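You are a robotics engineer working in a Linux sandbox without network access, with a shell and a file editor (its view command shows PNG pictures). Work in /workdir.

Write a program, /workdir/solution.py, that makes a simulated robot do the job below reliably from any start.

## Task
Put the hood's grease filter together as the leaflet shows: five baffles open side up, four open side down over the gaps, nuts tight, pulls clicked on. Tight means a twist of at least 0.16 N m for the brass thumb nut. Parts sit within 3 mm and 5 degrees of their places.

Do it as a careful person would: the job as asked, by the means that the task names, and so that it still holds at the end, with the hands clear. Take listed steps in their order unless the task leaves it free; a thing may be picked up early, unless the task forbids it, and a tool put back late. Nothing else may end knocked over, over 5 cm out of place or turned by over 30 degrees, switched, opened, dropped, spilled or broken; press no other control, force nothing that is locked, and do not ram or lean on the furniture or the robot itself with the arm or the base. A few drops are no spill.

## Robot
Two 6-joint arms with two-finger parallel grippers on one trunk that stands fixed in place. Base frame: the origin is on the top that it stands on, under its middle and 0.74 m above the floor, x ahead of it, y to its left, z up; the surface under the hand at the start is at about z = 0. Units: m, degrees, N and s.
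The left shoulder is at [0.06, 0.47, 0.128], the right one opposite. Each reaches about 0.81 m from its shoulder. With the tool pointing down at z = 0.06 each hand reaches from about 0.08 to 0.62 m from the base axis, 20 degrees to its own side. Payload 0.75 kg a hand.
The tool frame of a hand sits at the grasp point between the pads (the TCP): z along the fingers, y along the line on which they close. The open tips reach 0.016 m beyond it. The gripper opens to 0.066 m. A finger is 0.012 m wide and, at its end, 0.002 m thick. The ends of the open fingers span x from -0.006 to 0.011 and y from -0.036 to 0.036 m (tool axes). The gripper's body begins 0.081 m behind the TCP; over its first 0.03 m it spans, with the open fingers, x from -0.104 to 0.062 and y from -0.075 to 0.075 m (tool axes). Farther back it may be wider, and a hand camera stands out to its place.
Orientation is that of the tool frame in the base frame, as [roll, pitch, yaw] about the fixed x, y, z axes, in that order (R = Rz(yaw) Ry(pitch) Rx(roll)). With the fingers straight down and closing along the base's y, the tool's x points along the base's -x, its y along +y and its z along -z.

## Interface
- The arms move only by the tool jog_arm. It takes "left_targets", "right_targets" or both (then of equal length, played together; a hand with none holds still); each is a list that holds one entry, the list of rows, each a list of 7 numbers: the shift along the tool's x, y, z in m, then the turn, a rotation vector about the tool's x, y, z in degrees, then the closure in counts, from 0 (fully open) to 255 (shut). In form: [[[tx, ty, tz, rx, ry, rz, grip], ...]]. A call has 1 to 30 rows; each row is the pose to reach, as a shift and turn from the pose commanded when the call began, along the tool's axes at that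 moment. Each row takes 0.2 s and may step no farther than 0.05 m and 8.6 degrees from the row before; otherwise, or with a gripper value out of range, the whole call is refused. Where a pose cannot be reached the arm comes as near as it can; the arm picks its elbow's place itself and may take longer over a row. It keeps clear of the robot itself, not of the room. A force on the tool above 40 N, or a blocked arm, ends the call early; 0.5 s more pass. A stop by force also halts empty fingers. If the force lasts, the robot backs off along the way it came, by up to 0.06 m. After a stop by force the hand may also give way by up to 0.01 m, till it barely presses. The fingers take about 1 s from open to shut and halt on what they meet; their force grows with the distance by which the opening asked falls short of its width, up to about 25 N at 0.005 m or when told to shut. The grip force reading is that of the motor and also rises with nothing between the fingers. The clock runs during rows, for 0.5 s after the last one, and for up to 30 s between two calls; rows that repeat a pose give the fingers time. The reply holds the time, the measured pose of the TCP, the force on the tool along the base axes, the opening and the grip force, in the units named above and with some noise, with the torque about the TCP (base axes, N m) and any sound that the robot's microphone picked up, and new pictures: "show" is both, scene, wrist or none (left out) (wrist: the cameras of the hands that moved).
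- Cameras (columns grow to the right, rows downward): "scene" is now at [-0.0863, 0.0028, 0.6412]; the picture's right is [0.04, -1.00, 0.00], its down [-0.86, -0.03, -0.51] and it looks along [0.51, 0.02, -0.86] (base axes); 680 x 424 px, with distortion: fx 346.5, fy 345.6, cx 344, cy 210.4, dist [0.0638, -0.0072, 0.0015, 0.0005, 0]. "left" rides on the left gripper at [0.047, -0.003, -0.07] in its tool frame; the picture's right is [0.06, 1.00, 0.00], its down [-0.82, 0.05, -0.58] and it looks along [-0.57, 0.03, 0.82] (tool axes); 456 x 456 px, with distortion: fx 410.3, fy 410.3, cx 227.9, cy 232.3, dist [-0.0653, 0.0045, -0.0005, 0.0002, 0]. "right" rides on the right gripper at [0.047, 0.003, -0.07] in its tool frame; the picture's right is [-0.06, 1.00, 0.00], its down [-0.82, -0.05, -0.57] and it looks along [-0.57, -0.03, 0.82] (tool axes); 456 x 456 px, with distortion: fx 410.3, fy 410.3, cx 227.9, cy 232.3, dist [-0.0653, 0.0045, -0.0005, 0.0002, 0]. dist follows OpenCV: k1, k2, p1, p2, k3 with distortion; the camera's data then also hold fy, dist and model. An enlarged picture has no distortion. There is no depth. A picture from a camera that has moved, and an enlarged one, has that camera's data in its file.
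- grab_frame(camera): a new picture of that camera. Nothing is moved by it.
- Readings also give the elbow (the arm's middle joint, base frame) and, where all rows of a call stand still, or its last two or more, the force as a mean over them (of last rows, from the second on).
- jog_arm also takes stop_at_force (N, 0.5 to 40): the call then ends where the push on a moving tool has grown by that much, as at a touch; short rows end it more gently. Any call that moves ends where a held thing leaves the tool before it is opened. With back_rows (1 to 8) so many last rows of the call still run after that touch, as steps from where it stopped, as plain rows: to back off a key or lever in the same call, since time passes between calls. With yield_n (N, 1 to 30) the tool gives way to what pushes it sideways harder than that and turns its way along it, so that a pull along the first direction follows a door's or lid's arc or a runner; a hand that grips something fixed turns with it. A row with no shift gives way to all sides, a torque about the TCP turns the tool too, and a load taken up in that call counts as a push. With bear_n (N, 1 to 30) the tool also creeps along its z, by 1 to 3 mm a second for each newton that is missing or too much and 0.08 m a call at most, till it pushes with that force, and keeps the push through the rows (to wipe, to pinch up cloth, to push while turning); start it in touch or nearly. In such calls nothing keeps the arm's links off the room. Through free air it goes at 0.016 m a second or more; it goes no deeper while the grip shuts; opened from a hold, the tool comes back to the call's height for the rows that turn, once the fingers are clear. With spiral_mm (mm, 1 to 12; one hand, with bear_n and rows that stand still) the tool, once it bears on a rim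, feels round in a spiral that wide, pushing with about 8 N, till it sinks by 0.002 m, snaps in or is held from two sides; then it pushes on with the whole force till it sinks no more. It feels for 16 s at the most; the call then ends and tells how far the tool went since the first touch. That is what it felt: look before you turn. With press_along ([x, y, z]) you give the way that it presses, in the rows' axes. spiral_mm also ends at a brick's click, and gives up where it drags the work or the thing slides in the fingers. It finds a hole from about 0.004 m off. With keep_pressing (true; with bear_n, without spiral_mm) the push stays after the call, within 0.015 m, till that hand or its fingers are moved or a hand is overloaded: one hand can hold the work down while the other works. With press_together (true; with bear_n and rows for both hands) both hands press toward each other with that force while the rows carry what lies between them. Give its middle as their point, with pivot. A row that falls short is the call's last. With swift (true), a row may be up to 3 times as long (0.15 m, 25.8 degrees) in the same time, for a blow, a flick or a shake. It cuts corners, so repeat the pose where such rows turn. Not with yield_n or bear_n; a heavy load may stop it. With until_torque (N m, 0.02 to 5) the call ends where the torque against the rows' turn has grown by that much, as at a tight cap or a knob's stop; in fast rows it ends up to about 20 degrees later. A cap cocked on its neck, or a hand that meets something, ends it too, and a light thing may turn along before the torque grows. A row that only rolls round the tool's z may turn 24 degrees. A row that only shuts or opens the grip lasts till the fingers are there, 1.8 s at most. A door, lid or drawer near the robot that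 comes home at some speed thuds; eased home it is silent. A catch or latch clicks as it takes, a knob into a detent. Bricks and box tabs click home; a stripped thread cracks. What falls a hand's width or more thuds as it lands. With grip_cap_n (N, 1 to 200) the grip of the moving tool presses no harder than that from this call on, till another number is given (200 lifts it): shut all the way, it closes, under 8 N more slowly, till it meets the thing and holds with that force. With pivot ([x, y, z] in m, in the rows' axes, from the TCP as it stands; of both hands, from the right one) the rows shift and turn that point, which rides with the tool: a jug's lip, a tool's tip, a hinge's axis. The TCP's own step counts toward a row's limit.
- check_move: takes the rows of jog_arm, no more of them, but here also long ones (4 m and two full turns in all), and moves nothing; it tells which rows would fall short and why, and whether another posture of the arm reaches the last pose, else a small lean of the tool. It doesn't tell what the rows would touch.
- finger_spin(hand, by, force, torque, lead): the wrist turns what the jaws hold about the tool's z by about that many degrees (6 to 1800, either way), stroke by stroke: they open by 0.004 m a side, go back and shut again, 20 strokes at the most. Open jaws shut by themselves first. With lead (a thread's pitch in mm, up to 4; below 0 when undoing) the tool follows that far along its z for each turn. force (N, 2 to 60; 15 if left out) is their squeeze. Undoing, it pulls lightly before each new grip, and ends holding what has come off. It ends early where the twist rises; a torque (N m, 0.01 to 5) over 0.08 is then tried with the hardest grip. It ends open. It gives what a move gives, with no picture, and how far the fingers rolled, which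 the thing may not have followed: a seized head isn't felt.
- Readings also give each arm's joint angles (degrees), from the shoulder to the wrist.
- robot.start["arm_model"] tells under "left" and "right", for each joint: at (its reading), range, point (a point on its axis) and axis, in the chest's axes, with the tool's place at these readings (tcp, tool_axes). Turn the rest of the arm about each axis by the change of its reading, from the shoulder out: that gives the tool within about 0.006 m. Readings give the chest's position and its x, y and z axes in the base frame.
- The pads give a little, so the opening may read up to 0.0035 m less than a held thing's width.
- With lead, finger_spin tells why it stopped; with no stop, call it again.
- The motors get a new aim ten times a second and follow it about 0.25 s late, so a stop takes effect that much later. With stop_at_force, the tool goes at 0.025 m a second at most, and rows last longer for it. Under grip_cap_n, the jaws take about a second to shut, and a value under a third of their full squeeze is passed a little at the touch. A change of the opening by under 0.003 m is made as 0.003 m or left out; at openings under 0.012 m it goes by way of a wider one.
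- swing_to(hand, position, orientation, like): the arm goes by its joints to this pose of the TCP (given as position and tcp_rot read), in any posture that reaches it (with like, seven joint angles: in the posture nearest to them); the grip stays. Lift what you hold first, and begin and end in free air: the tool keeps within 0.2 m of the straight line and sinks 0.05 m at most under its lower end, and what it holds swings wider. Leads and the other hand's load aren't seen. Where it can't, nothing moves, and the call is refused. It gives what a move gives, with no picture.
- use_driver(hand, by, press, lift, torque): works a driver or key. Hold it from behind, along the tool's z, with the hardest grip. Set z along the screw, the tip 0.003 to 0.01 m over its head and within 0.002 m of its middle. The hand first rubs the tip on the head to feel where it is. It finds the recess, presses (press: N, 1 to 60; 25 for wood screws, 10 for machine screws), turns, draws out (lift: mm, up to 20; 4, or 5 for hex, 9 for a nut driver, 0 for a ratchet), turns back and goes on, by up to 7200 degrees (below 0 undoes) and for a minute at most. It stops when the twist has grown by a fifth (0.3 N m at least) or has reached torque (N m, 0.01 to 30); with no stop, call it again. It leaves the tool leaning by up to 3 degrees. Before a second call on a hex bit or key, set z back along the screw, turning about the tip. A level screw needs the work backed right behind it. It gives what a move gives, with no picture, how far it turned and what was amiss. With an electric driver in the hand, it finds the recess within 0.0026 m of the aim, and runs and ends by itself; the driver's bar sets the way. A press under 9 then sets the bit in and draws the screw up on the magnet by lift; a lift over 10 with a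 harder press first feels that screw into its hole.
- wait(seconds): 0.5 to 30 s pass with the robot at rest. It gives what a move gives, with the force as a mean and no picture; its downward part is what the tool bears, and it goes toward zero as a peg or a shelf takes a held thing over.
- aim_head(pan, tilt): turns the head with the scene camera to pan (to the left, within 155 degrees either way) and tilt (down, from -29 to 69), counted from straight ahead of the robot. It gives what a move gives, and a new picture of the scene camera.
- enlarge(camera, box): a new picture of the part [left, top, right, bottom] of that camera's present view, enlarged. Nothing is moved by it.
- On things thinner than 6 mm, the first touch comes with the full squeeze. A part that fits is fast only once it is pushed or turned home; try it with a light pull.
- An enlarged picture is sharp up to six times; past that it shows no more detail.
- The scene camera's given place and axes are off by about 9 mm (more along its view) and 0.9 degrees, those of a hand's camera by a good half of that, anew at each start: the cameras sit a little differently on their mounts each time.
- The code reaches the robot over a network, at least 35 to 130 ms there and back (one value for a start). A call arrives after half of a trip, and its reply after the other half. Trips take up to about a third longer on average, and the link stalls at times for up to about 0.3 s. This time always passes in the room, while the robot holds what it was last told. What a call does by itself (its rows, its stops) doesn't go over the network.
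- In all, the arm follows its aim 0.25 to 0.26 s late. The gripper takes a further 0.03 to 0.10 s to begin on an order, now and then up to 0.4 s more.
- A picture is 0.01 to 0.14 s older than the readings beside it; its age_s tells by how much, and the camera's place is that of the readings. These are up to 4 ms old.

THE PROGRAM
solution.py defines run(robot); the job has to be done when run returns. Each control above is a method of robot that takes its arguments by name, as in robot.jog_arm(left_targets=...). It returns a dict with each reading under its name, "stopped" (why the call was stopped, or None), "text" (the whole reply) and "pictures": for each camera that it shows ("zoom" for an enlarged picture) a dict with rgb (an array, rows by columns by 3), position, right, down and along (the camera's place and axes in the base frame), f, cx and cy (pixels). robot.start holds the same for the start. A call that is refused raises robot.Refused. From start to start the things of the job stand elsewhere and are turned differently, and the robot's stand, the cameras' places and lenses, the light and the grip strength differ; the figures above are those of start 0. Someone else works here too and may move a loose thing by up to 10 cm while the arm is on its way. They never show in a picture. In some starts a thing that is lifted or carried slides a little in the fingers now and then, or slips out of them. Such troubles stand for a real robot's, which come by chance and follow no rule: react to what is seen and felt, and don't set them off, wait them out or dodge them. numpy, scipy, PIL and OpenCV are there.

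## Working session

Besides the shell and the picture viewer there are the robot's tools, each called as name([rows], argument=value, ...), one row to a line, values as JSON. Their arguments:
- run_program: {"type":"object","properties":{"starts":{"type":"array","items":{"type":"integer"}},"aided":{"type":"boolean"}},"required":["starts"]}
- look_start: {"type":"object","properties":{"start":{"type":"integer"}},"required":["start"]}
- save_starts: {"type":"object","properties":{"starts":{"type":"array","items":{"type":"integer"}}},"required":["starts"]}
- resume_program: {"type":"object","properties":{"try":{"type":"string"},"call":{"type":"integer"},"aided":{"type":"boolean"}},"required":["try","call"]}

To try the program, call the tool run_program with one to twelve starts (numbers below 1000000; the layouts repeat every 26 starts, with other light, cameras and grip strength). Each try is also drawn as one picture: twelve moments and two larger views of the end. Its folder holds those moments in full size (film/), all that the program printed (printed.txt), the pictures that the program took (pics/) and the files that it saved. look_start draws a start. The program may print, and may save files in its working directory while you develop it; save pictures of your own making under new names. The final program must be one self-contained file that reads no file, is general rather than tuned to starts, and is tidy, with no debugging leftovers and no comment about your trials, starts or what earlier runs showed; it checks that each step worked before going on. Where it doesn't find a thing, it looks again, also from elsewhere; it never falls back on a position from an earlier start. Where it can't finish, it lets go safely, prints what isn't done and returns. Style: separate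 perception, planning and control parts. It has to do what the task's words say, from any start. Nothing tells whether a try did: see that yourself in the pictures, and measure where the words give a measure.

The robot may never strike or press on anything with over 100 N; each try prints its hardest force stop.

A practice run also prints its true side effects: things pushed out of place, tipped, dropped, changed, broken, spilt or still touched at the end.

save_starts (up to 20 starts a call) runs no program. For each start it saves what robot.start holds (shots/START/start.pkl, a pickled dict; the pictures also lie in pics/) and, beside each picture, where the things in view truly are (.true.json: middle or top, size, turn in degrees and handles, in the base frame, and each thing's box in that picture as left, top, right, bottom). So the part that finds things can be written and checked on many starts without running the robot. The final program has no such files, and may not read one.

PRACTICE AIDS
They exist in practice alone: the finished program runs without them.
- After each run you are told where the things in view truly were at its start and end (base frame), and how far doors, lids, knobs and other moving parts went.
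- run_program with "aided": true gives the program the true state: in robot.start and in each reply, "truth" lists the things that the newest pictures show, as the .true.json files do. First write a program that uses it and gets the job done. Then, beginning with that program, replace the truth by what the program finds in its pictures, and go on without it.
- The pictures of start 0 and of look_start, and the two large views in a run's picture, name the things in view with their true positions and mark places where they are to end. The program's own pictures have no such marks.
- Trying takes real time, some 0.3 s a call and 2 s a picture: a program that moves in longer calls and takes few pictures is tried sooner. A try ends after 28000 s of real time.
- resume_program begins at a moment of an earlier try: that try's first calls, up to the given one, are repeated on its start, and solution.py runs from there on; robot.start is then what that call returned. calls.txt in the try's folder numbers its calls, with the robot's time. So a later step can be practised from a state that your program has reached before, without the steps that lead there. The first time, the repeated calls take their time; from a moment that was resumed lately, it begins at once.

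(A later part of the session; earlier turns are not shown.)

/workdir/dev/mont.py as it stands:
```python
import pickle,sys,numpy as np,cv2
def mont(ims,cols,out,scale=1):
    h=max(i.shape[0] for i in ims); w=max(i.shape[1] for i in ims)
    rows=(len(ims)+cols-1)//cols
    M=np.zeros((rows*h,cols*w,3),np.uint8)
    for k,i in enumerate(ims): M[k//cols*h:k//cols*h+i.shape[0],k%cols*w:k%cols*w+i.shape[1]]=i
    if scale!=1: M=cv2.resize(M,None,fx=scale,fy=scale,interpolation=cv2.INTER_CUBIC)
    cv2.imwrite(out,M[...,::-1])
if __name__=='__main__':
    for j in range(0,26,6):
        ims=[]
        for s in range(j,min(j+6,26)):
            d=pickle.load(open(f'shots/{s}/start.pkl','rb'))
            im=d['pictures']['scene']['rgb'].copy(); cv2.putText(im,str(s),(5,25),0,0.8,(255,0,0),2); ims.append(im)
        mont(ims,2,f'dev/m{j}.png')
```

```bash
cd /workdir && cat src/e_eyes.py src/g_arm.py dev/load.py
```

```text
# ======================================================================================
# Perception: looking at things that are known
# ======================================================================================

class Thing(Body):
    """The frame or one of the parts."""

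    def __init__(self, belief, shape, place, deviations):
        super().__init__(belief, None, place, deviations)
        self.shape = shape


class Eyes:
    """Takes pictures and corrects the belief by them."""

    def __init__(self, link, belief):
        self.link, self.belief, self.hands = link, belief, link.hands
        self.things = []
        self.wide = View(link.reply["pictures"]["scene"])
        self.head = Body(belief, None, self.wide.reported, spread((4.5, 4.5, 8), 0.6))

    def from_hand(self, side):
        hand = self.hands[side]
        view = View(self.link.call("grab_frame", camera=side)["pictures"][side])
        hand.read_view(view)
        view.camera = hand.camera
        return view

    def aim_head(self, point):
        x, y, z = point - self.head.pose()[:3, 3]
        pan, tilt = math.atan2(point[1], point[0] + 0.12) / DEG, math.atan2(-z, math.hypot(x, y)) / DEG
        self.wide = View(self.link.call("aim_head", pan=pan, tilt=min(tilt, 68.0))["pictures"]["scene"])
        self.head.nominal = self.wide.reported

    def from_head(self, points, border=0.02):
        """An enlarged picture of the head's camera that holds these points."""
        for _ in range(2):
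            local = carry(inv(self.head.pose()), points)
            pixels = self.wide.project(local)
            if self.wide.contains(pixels, 15).all():
                break
            self.aim_head(points.mean(axis=0))
        half = np.ptp(pixels, axis=0) / 2 + border * self.wide.focal / local[:, 2].mean()
        half = np.clip((half / self.wide.size).max(), 1 / 12, 0.45) * self.wide.size
        middle = np.clip((pixels.min(axis=0) + pixels.max(axis=0)) / 2, half, self.wide.size - half)
        corners = np.r_[middle - half, middle + half].round().astype(int).tolist()
        view = View(self.link.call("enlarge", camera="scene", box=corners)["pictures"]["zoom"])
        self.head.nominal, view.camera = view.reported, self.head
        return view

    def fit(self, view, thing):
        def blockers(state):
            found = [(other.shape, other.pose(state), -0.12 * MM) for other in self.things if other is not thing]
            for hand in self.hands.values():
                solids = hand.solids(hand.joints, state)
                found.append((*solids[0], 1.5 * MM))
                if view.camera is not hand.camera:
                    found += [(*solid, 5 * MM) for solid in solids[1:]]
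            return found

        return self.belief.fit(view, view.camera, thing, thing.shape, blockers)

    def see(self, view, thing, least=0.6):
        """Whether the picture shows the thing about where it is believed to be; if so, the belief learns from it."""
        fit = self.fit(view, thing)
        if fit.support >= least:
            self.belief.accept(fit)
        return fit.support >= least

    def see_fingers(self, view, side):
        """Finds where the hand's camera sits by the outline of the empty fingers."""
        hand = self.hands[side]
        fit = self.belief.fit(view, hand.camera, hand, finger_faces(round(hand.opening / MM)), lambda state: [])
        if fit.support >= 0.7:
            self.belief.accept(fit)
# ======================================================================================
# Control: one arm
# ======================================================================================

class Arm:
    """Moves one arm. Its joints are soft and rub, so each command allows for the sag and friction expected."""

    DITHER = (1, 1.2, 0, -1.2, -1.1, 0, 1, 0.9, 0, -0.8, -0.7, 0)
    ROW_SHIFT, ROW_TURN = 0.042, 7.4 * DEG

    def __init__(self, link, hand):
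        self.link, self.hand, self.side = link, hand, hand.side
        self.closure, self.load = 0, 0.0
        self.bias = np.zeros(6)
        self.lose_track()

    def softness(self, joints):
        """How far each joint rests beyond its command, and by how much friction can hold it to either side."""
        torques = self.hand.linkage.weight_torques(joints, self.load)
        sag = np.radians([0, 0.133, 0.16, 0.6, 0.6, 0] * torques) + self.bias
        return sag, np.radians([0.13, 0.15 + 0.07 * abs(torques[1]), 0.4, 0.17, 0.25, 0.15])

    def lose_track(self):
        """Guesses the commanded pose from the readings, after a call that went its own way."""
        self.goal = self.hand.joints
        self.aim = self.hand.linkage.tool(self.goal - self.softness(self.goal)[0])
        self.tracked = False

    def regain_track(self):
        """Sets the commanded pose outright. The tool has to be in free air."""
        angles = Rotation.from_matrix(self.aim[:3, :3]).as_euler("xyz", degrees=True)
        self.link.call("swing_to", hand=self.side, position=self.aim[:3, 3].tolist(), orientation=angles.tolist(),
                       like=self.link.reply[self.side + "_joint angles"])
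        self.tracked = True

    def play(self, commands, **options):
        """Sends joint commands as rows. Returns why the robot stopped early, or None."""
        for first in range(0, len(commands), 22):
            poses = [self.hand.linkage.tool(joints) for joints in commands[first:first + 22]]
            steps = [offset(inv(self.aim) @ p) for p in poses]
            rows = [[*step[:3].tolist(), *(step[3:] / DEG).tolist(), self.closure] for step in steps]
            reply = self.link.call("jog_arm", **{self.side + "_targets": [rows]}, **options)
            stopped = reply["stopped"] or ("out of reach" in reply["text"] and "out of reach")
            if stopped:
                self.lose_track()
                return stopped
            self.aim = poses[-1]
        return None

    def follow(self, path, pace=1.0):
        """Runs along a list of joint angles, with a gentle start and stop."""
        path = np.vstack([self.goal, *path])
        steps = [gap(a, b) for a, b in itertools.pairwise(map(self.hand.linkage.tool, path))]
        rows = np.cumsum([0] + [1e-6 + max(norm(s[:3]) / self.ROW_SHIFT, norm(s[3:]) / self.ROW_TURN) for s in steps])
        count = math.ceil(rows[-1] / pace) + 2
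        speeds = np.minimum(np.minimum(np.arange(count) + 1, count - np.arange(count)), 3)
        marks = np.cumsum(np.r_[0, speeds]) / speeds.sum() * rows[-1]
        points = np.column_stack([np.interp(marks, rows, angles) for angles in path.T])
        commands = []
        for before, joints in itertools.pairwise(points):
            sag, friction = self.softness(joints)
            commands.append(joints - sag + friction * np.tanh((joints - before) / (0.03 * DEG)))
        self.goal = path[-1]
        return self.play(commands)

    def line(self, start, end):
        """Joint angles along a straight line between true poses."""
        step = gap(start, end)
        count = math.ceil(max(norm(step[:3]) / (10 * MM), norm(step[3:]) / (3 * DEG), 0.1))
        return [self.hand.joints_for(self.hand.leaned(moved(start, step * (k + 1) / count))) for k in range(count)]

    def intended(self):
        """The true pose at which the tool was last meant to be."""
        return self.hand.links(self.goal)[2]

    def slide(self, target, pace=0.5):
        return self.follow(self.line(self.intended(), target), pace)

    def settle(self, target):
        """Shakes the joints gently about a pose close by, so that friction lets them rest there."""
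        self.goal = joints = self.hand.joints_for(self.hand.leaned(target))
        sag, friction = self.softness(joints)
        way = np.where(joints >= self.hand.joints, 1, -1)
        if not self.play([joints - sag + way * friction * share for share in self.DITHER]):
            self.bias += 0.6 * np.clip(self.hand.joints - joints, -0.8 * DEG, 0.8 * DEG)

    def open_to(self, width):
        self.closure = int(np.clip(round(255 * (1 - width / FULL_OPENING)), 0, 255))
        self.link.call("jog_arm", **{self.side + "_targets": [[[0, 0, 0, 0, 0, 0, self.closure]]]})


class Link:
    """Passes calls to the robot and their readings to the hands."""

    def __init__(self, robot, hands):
        self.robot, self.hands, self.reply = robot, hands, robot.start

    def call(self, name, **arguments):
        reply = getattr(self.robot, name)(**arguments)
        if "left_position" in reply:
            self.reply = reply
            for hand in self.hands.values():
                hand.read(reply)
        return reply
"""exec this to get the src modules plus debugging helpers"""
import glob,os,sys,time,pickle
for _f in sorted(glob.glob('/workdir/src/[a-z]_*.py')): exec(compile(open(_f).read(),_f,'exec'))
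sys.path.insert(0,'/workdir/dev')
from mont import mont
np.set_printoptions(suppress=True,linewidth=200,precision=2)
def mmd(g): return np.r_[g[:3]*1000,g[3:]/DEG].round(1)
def draw(fit,k=1,im=None):
    if im is None: im=cv2.resize(fit.view.rgb,None,fx=k,fy=k,interpolation=cv2.INTER_CUBIC)
    if len(fit.chosen) and hasattr(fit,'found') and len(fit.found)==len(fit.chosen):
        for u,v,f in zip(fit.pixels(fit.unknowns,-0.0003),fit.pixels(fit.unknowns,0.0003),fit.found):
            cv2.line(im,tuple((((u+.5)*k-.5)*16).astype(int)),tuple((((v+.5)*k-.5)*16).astype(int)),(0,255,0) if f>.5 else (255,0,0),1,cv2.LINE_AA,4)
    return im
def save(name,im): cv2.imwrite(name,np.ascontiguousarray(im[...,::-1]))
NAMES={id(FRAME):'frame',id(BAFFLE):'baffle',id(BAR):'bar',id(NUT):'nut',id(PULL):'pull'}
class Dbg:
    n=0; t0=time.time(); calls=0; time=0; file=None
def log(*a):
    if Dbg.file is None: Dbg.file=open('log.txt','a')
    print('[%d %.0fs]'%(Dbg.calls,Dbg.time),*a,file=Dbg.file,flush=True)
def instrument(pics=True):
    os.makedirs('fits',exist_ok=True)
    f0=Belief.fit
    def fit(self,view,camera,body,shape,blockers):
        t=time.time(); f=f0(self,view,camera,body,shape,blockers); Dbg.n+=1
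        name=NAMES.get(id(shape),'other'); ch=offset(inv(f.place(np.zeros(6)))@f.place(f.unknowns))
        log('  fit %03d'%Dbg.n,name,'sup %.2f ext %.0f |u| %.1f'%(f.support,f.extent,norm(f.unknowns)),mmd(ch),'%.2fs'%(time.time()-t))
        if pics:
            im=draw(f); cv2.putText(im,'%d c%d %s %.2f'%(Dbg.n,Dbg.calls,name,f.support),(4,16),0,0.5,(255,255,0),1); cv2.imwrite('fits/%03d.jpg'%Dbg.n,im[...,::-1],[cv2.IMWRITE_JPEG_QUALITY,92])
        return f
    Belief.fit=fit
    c0=Link.call
    def call(self,name,**kw):
        r=c0(self,name,**kw); Dbg.calls+=1; Dbg.time=r.get('time',Dbg.time)
        if r.get('stopped'): log('STOPPED',name,r['stopped'])
        extra=[l for l in r['text'].split('\n') if not l.startswith(('time','left_','right_','chest','head pan','left joints','right joints'))]
        if extra and name not in('enlarge','grab_frame'): log('TEXT',name,extra)
        return r
    Link.call=call
    s0=Arm.settle
    def settle(self,target):
        b=self.bias.copy(); s0(self,target)
        log('  settle',self.side[0],mmd(gap(target,self.hand.pose())),'dq',(self.hand.joints-self.goal)/DEG,'bias',b/DEG)
        with open('/workdir/dev/settles.txt','a') as f: print(self.side,self.load,int(self.tracked),*self.goal,*(self.goal-self.hand.linkage.solve(self.aim)),*(self.hand.joints-self.goal),file=f)
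    Arm.settle=settle
DOWN=rot(Y*math.pi)
```

View /workdir/start0/pics/000_scene.png

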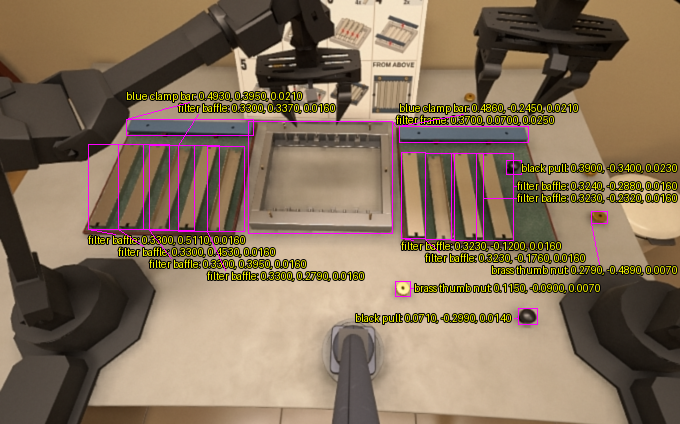

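```bash
cd /workdir && cat solution.py && cat dev/summ.py && ls runs/012_start0 runs/012_start0/pics | head -80 && cat runs/012_start0/log.txt | head -80
```

```text
exec(open('/workdir/dev/load.py').read())
def down(x,y,z,yaw=0,lean=0): return pose((x,y,z),rot(Z*yaw*DEG)@rot(-Y*lean*DEG)@DOWN)
def run(robot):
    instrument()
    belief=Belief(); hands={s:Hand(belief,s,robot.start) for s in SIDES}; link=Link(robot,hands); eyes=Eyes(link,belief)
    arms={s:Arm(link,hands[s]) for s in SIDES}
    def go(s,T):
        a=arms[s]; q=hands[s].joints_for(hands[s].leaned(T)); a.follow(np.linspace(a.goal,q,20)); log('go',s,mmd(gap(T,hands[s].pose())),(hands[s].joints-q)/DEG)
    def park(s):
        a=arms[s]; a.follow(np.linspace(a.goal,np.radians([60 if s=='left' else -60,-5,100,0,85,0]),20))
    for s in SIDES:
        arms[s].regain_track(); log('tracked'); park(s); log('parked')
    eyes.aim_head(np.array([.35,.07,0]))
    frame=Thing(belief,FRAME,shift(.37,.07,0),spread((10,10,.05),(.02,.02,3))); eyes.things.append(frame)
    eyes.see(eyes.from_head(carry(frame.pose(),FRAME.corners)),frame)
    log('frame',mmd(offset(frame.pose())))
    for s,sg in (('left',1),('right',-1)):
        P=[down(.3,.1,.2),down(.25,.15,.13,-35,10),down(.36,.06,.12,30,0),down(.24,0.05,.1,0,-10)] if sg>0 else [down(.28,-.02,.2),down(.25,-.05,.13,35,10),down(.36,-.06,.12,70,0),down(.24,0.0,.1,0,-10)]
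        go(s,down(.22,sg*.2,.15)); v=eyes.from_hand(s); eyes.see_fingers(v,s)
        arms[s].open_to(.05); v=eyes.from_hand(s); eyes.see_fingers(v,s); arms[s].open_to(.066)
        for T in P:
            go(s,T); eyes.see(eyes.from_hand(s),frame)
            log('zeros',belief.mean[hands[s].zeros]/DEG,'base',mmd(belief.mean[hands[s].base.block]),'mount',mmd(belief.mean[hands[s].camera.block]),'frame',mmd(offset(frame.pose())))
        if s=='left': park(s)
    keep=[]
    for shape,c in ((NUT,(.279,-.489,.0065)),(PULL,(.39,-.34,.023))):
        go('right',down(c[0],c[1],.13,0))
        t=Thing(belief,shape,shift(*c),spread((5,5,.05),(.02,.02,.02))); eyes.things.append(t)
        for yaw,lean,d in ((0,0,.06),(0,25,.06),(0,40,.06)):
            T=down(*c,yaw,lean)@shift(0,0,-d); go('right',T); v=eyes.from_hand('right'); eyes.see(v,t,.3)
            u=v.project(carry(inv(v.camera.pose()),[t.pose()[:3,3]]))[0]
            z=link.call('enlarge',camera='right',box=[int(u[0]-65),int(u[1]-65),int(u[0]+65),int(u[1]+65)])
            keep.append((z['pictures']['zoom'],inv(v.camera.pose())@t.pose()))
        go('right',down(c[0],c[1],.13,0))
    pickle.dump(keep,open('keep.pkl','wb'))
    park('right')
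    a=arms['left']; F=frame.pose(); g=F@down(-.116,0,.13)@shift(-FINGER_MIDDLE)@turn(Z,90*DEG)
    go('left',g); eyes.see(eyes.from_hand('left'),frame); g=frame.pose()@down(-.117,0.003,.13,-90)
    go('left',g); a.open_to(.055); a.slide(shift(z=-.095)@g); a.open_to(0); log('width',hands['left'].opening,link.reply['left_force'])
    for k in range(1,5):
        T=shift(-.02*k,0,-.095)@g; a.slide(T,.2); log('drag',mmd(gap(T,hands['left'].pose())),link.reply['left_force'],hands['left'].opening)
    a.open_to(.055); a.slide(shift(-.08)@g); park('left')
    frame.put(None,shift(-.075)@frame.pose(),spread((10,10,.05),(.02,.02,3)))
    eyes.see(eyes.from_head(carry(frame.pose(),FRAME.corners)),frame); log('frame',mmd(offset(frame.pose())))
import json,pickle,glob
for s in range(26):
    d=pickle.load(open(f'shots/{s}/start.pkl','rb'))
    T={}
    for c in ['scene','left','right']:
        for t in json.load(open(f'shots/{s}/pics/000_{c}.true.json'))['things']:
            T[(t['name'],tuple(t['centre']))]=t
    print('==',s,'head',d['head pan, tilt'],'L',d['left_position'],d['left_tcp_rot'],'R',d['right_position'],d['right_tcp_rot'], d['pictures']['scene']['position'])
    by={}
    for (n,c),t in T.items(): by.setdefault(n,[]).append((*c,t['yaw'],t['tilt']))
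    for n,v in by.items():
        if n=='filter baffle': print('  ',n,len(v),[(a[0],a[1],int(a[3]),int(a[4])) for a in v])
        else: print('  ',n,v)
runs/012_start0:
calls.txt
film
film.png
fits
keep.pkl
log.txt
pics
printed.txt
solution.py

runs/012_start0/pics:
000_left.json
000_left.png
000_right.json
000_right.png
000_scene.json
000_scene.png
006_scene.json
006_scene.png
007_zoom.json
007_zoom.png
009_left.json
009_left.png
012_left.json
012_left.png
015_left.json
015_left.png
018_left.json
018_left.png
020_left.json
020_left.png
023_left.json
023_left.png
027_right.json
027_right.png
030_right.json
030_right.png
033_right.json
033_right.png
036_right.json
036_right.png
038_right.json
038_right.png
041_right.json
041_right.png
045_right.json
045_right.png
046_zoom.json
046_zoom.png
048_right.json
048_right.png
049_zoom.json
049_zoom.png
051_right.json
051_right.png
052_zoom.json
052_zoom.png
057_right.json
057_right.png
058_zoom.json
058_zoom.png
061_right.json
061_right.png
062_zoom.json
062_zoom.png
064_right.json
064_right.png
065_zoom.json
065_zoom.png
072_left.json
072_left.png
088_zoom.json
088_zoom.png
[1 1s] tracked
[2 6s] parked
[3 6s] tracked
[4 10s] parked
[6 12s]   fit 001 frame sup 0.84 ext 291 |u| 1.0 [ 7.6 -5.6  2.1 -0.4 -0.3  0.4] 0.17s
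[6 12s] frame [373.3  69.5   0.   -0.   -0.    0.4]
[7 16s] go left [ 0.1 -1.2  1.1 -0.4 -0.3 -0. ] [-0.13 -0.18 -0.02  0.06 -0.3  -0.15]
[8 16s]   fit 002 other sup 0.95 ext 29 |u| 1.6 [ 3.2  2.6  1.8 -0.1 -0.1  0.1] 0.06s
[10 17s]   fit 003 other sup 0.90 ext 33 |u| 1.1 [ 0.  -0.1  0.1 -0.1 -0.1 -0.1] 0.05s
[12 20s] go left [-0.2  0.1 -0.  -0.1  0.  -0.1] [ 0.01 -0.1   0.15 -0.05 -0.13  0.11]
[13 20s]   fit 004 frame sup 0.81 ext 265 |u| 1.7 [ 2.7  3.5 -1.8  2.2 -0.6 -5.5] 0.17s
[13 20s] zeros [ 0.34 -0.32  0.04 -1.65 -1.32 -4.9 ] base [-1.4  0.7 -1.1 -0.  -0.   0. ] mount [-2.4  3.8  0.2  0.2 -0.2 -0.1] frame [374.7  67.8   0.   -0.   -0.    0.2]
[14 22s] go left [ 1.4 -1.2  0.8  0.1 -0.3 -0.1] [-0.04  0.2  -0.39  0.3   0.12 -0.09]
[15 22s]   fit 005 frame sup 0.83 ext 272 |u| 1.8 [-1.   1.   0.  -0.2 -0.3 -0.3] 0.10s
[15 22s] zeros [ 0.48  0.1  -1.12 -1.81 -0.32 -4.84] base [-1.6  0.6 -2.8  0.  -0.   0. ] mount [-2.3  3.8  0.2  0.2 -0.2 -0.1] frame [374.9  67.7   0.   -0.   -0.    0.2]
[16 25s] go left [-0.6  0.   1.1 -0.1 -0.1 -0.1] [-0.04 -0.22  0.16 -0.05 -0.07  0.08]
[17 25s]   fit 006 frame sup 0.80 ext 246 |u| 0.9 [-0.9  0.2 -0.1  0.1  0.   0.1] 0.10s
[17 25s] zeros [ 0.67  0.06 -0.98 -1.91 -0.47 -4.55] base [-1.9  0.  -2.5  0.1 -0.1  0. ] mount [-2.4  3.9  0.2  0.2 -0.2 -0.1] frame [375.2  67.9   0.   -0.   -0.    0.1]
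[18 27s] go left [ 0.9 -1.  -0.5 -0.1 -0.  -0.1] [ 0.06  0.2  -0.23 -0.04 -0.12  0.16]
[19 27s]   fit 007 frame sup 0.81 ext 159 |u| 0.8 [-0.4  0.4 -0.5  0.1  0.1  0. ] 0.09s
[19 27s] zeros [ 0.63  0.13 -1.05 -1.82 -0.45 -4.62] base [-1.9  0.1 -2.6  0.  -0.   0. ] mount [-2.3  3.8  0.2  0.2 -0.2 -0.1] frame [375.3  67.8   0.   -0.   -0.    0.1]
[21 36s] go right [ 1.3  0.5  0.7  0.3 -0.1 -0.2] [-0.2  -0.03 -0.1   0.07 -0.17 -0.02]
[22 36s]   fit 008 other sup 0.86 ext 30 |u| 3.0 [-6.5 -6.6 -1.2  0.2 -0.2  0. ] 0.06s
[24 38s]   fit 009 other sup 0.85 ext 32 |u| 1.1 [-0.  -0.1 -0.   0.  -0.1 -0.1] 0.04s
[26 41s] go right [ 0.6 -0.8  0.9 -0.1 -0.2 -0.1] [-0.01 -0.09 -0.02 -0.23  0.11  0.05]
[27 41s]   fit 010 frame sup 0.80 ext 275 |u| 2.6 [18.8 -8.6 -4.1 -4.3 -5.3  3.1] 0.16s
[27 41s] zeros [-1.79 -0.74 -0.05  6.55 -0.68  2.03] base [ 0.4 -3.2 -0.8  0.1  0.1 -0.1] mount [ 6.  -5.8 -3.   0.4  0.2  0.2] frame [375.4  70.    0.   -0.   -0.    0.2]
[28 43s] go right [ 0.9  1.1 -0.1 -0.1 -0.   0.1] [-0.03  0.3  -0.43 -0.05  0.19 -0.11]
[29 43s]   fit 011 frame sup 0.76 ext 288 |u| 1.6 [ 0.4 -0.8 -2.3 -0.1  0.1 -0.1] 0.12s
[29 43s] zeros [-1.79 -0.22 -0.4   6.4  -0.93  1.91] base [-0.4 -4.2  2.8  0.1  0.2 -0.1] mount [ 6.1 -5.7 -3.   0.4  0.2  0.2] frame [376.1  71.1  -0.    0.   -0.    0.3]
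[30 45s] go right [ 0.7 -0.5  0.8  0.1 -0.2 -0.2] [-0.05 -0.19  0.08 -0.12 -0.11  0.14]
[31 45s]   fit 012 frame sup 0.73 ext 267 |u| 1.6 [-1.2 -0.7  0.5 -0.2  0.2  0.1] 0.11s
[31 45s] zeros [-1.66  0.07 -0.72  6.4  -1.02  2.04] base [-0.2 -5.6  3.1  0.2  0.3 -0.1] mount [ 6.3 -5.8 -3.   0.4  0.   0.2] frame [375.9  71.5  -0.    0.   -0.    0.3]
[32 48s] go right [ 0.4 -0.2  1.7 -0.1 -0.1  0.3] [ 0.    0.02 -0.34 -0.19  0.32 -0.12]
[33 48s]   fit 013 frame sup 0.74 ext 191 |u| 1.9 [-0.6 -0.4  1.5 -0.1 -0.   0. ] 0.10s
[33 48s] zeros [-1.82  0.08 -0.75  6.51 -1.04  1.84] base [-0.6 -5.3  2.4  0.1  0.1 -0.1] mount [ 6.2 -5.7 -3.   0.5  0.1  0.2] frame [376.2  71.6  -0.    0.   -0.    0.3]
[34 52s] go right [ 1.1  0.   0.1 -0.3 -0.1  0.2] [ 0.23  0.26 -0.13 -0.27 -0.19  0.12]
[35 54s] go right [ 0.9 -0.5  0.4 -0.1 -0.3  0.3] [-0.03 -0.06 -0.04 -0.13 -0.18 -0.22]
[36 54s]   fit 014 nut sup 0.77 ext 60 |u| 1.7 [ 8.1 -0.3 -2.   0.1  0.2  0.2] 0.06s
[38 56s] go right [ 0.5 -0.3  0.2 -0.3 -0.2  0.1] [ 0.21 -0.06  0.05 -0.5  -0.27  0.34]
[39 56s]   fit 015 nut sup 0.62 ext 59 |u| 1.3 [ 0.9 -0.3  1.2 -0.1 -0.2 -0. ] 0.04s
[41 57s] TEXT jog_arm ["right hand out of reach, approached as far as the arm can: row 3 (row 3: the arm would meet the robot's body; short by 0.005 m and 5.0 degrees)"]
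[41 57s] go right [9.2 3.1 5.7 0.9 9.9 1. ] [  4.57   8.7   -8.4  -13.97   7.89  16.32]
[42 57s]   fit 016 nut sup 0.60 ext 60 |u| 0.9 [ 0.1 -0.4  0.1 -0.1 -0.  -0. ] 0.05s
[44 59s] go right [-1.9 -1.7 -2.  -0.   0.1 -0.4] [-0.4  -0.15  0.54 -0.03 -0.2   0.04]
[45 61s] go right [-0.6 -2.3 -0.9  0.1  0.2 -0.2] [-0.4  -0.12  0.33  0.21 -0.07 -0.3 ]
[46 63s] go right [-1.1 -1.9 -0.9  0.2 -0.  -0.6] [-0.28 -0.27  0.56  0.15 -0.37  0.25]
[47 63s]   fit 017 pull sup 0.72 ext 62 |u| 0.9 [ 4.  -1.  -0.4 -0.1 -0.   0. ] 0.05s
[49 65s] go right [-0.8  0.1 -1.9  0.2  0.1 -0.3] [ 0.03  0.13  0.26  0.01 -0.34  0.46]
[50 65s]   fit 018 pull sup 0.58 ext 72 |u| 0.6 [ 0.5 -0.   0.3 -0.  -0.1  0. ] 0.04s
[52 66s] go right [-1.2  0.4 -2.1  0.3  0.2 -0.3] [ 0.16  0.27  0.19 -0.28 -0.1   1.03]
[53 66s]   fit 019 pull sup 0.64 ext 71 |u| 0.8 [ 0.9  0.   0.5 -0.1 -0.2 -0.1] 0.04s
[55 69s] go right [-0.7 -0.  -1.1 -0.1 -0.1 -0.3] [ 0.08 -0.08  0.35 -0.05 -0.32  0.45]
[58 78s] go left [ 0.5  0.   1.  -0.1 -0.1 -0.1] [ 0.03 -0.11 -0.03  0.07 -0.02  0.09]
[59 78s]   fit 020 frame sup 0.83 ext 232 |u| 1.0 [ 1.  -0.1  0.4 -0.  -0.3 -0.1] 0.11s
[60 80s] go left [ 2.9 -0.3 -0.8 -0.  -0.   0. ] [ 0.31  0.31 -0.31  0.02 -0.04  0.25]
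[63 84s] width 0.0377 [-1.5, -1.4, 7.3]
[64 85s] drag [10.7  2.2  0.7 -0.1 -0.6  0.4] [7.9, -7.2, -0.8] 0.0377
[65 87s] drag [12.6  3.1  0.4 -0.1 -0.6  1.1] [5.8, -6.7, -2.8] 0.0377
[66 88s] drag [13.6  2.7  0.5 -0.2 -0.7  1.4] [6.7, -6.1, -3.4] 0.0377
[67 90s] drag [13.4  2.7  0.3 -0.1 -0.7  1.4] [4.5, -5.0, -3.6] 0.0377
[72 99s]   fit 021 frame sup 0.81 ext 304 |u| 0.9 [ 6.5  5.5 -0.2  0.  -0.   0.7] 0.16s
[72 99s] frame [305.3  76.1   0.   -0.    0.    0.8]
```

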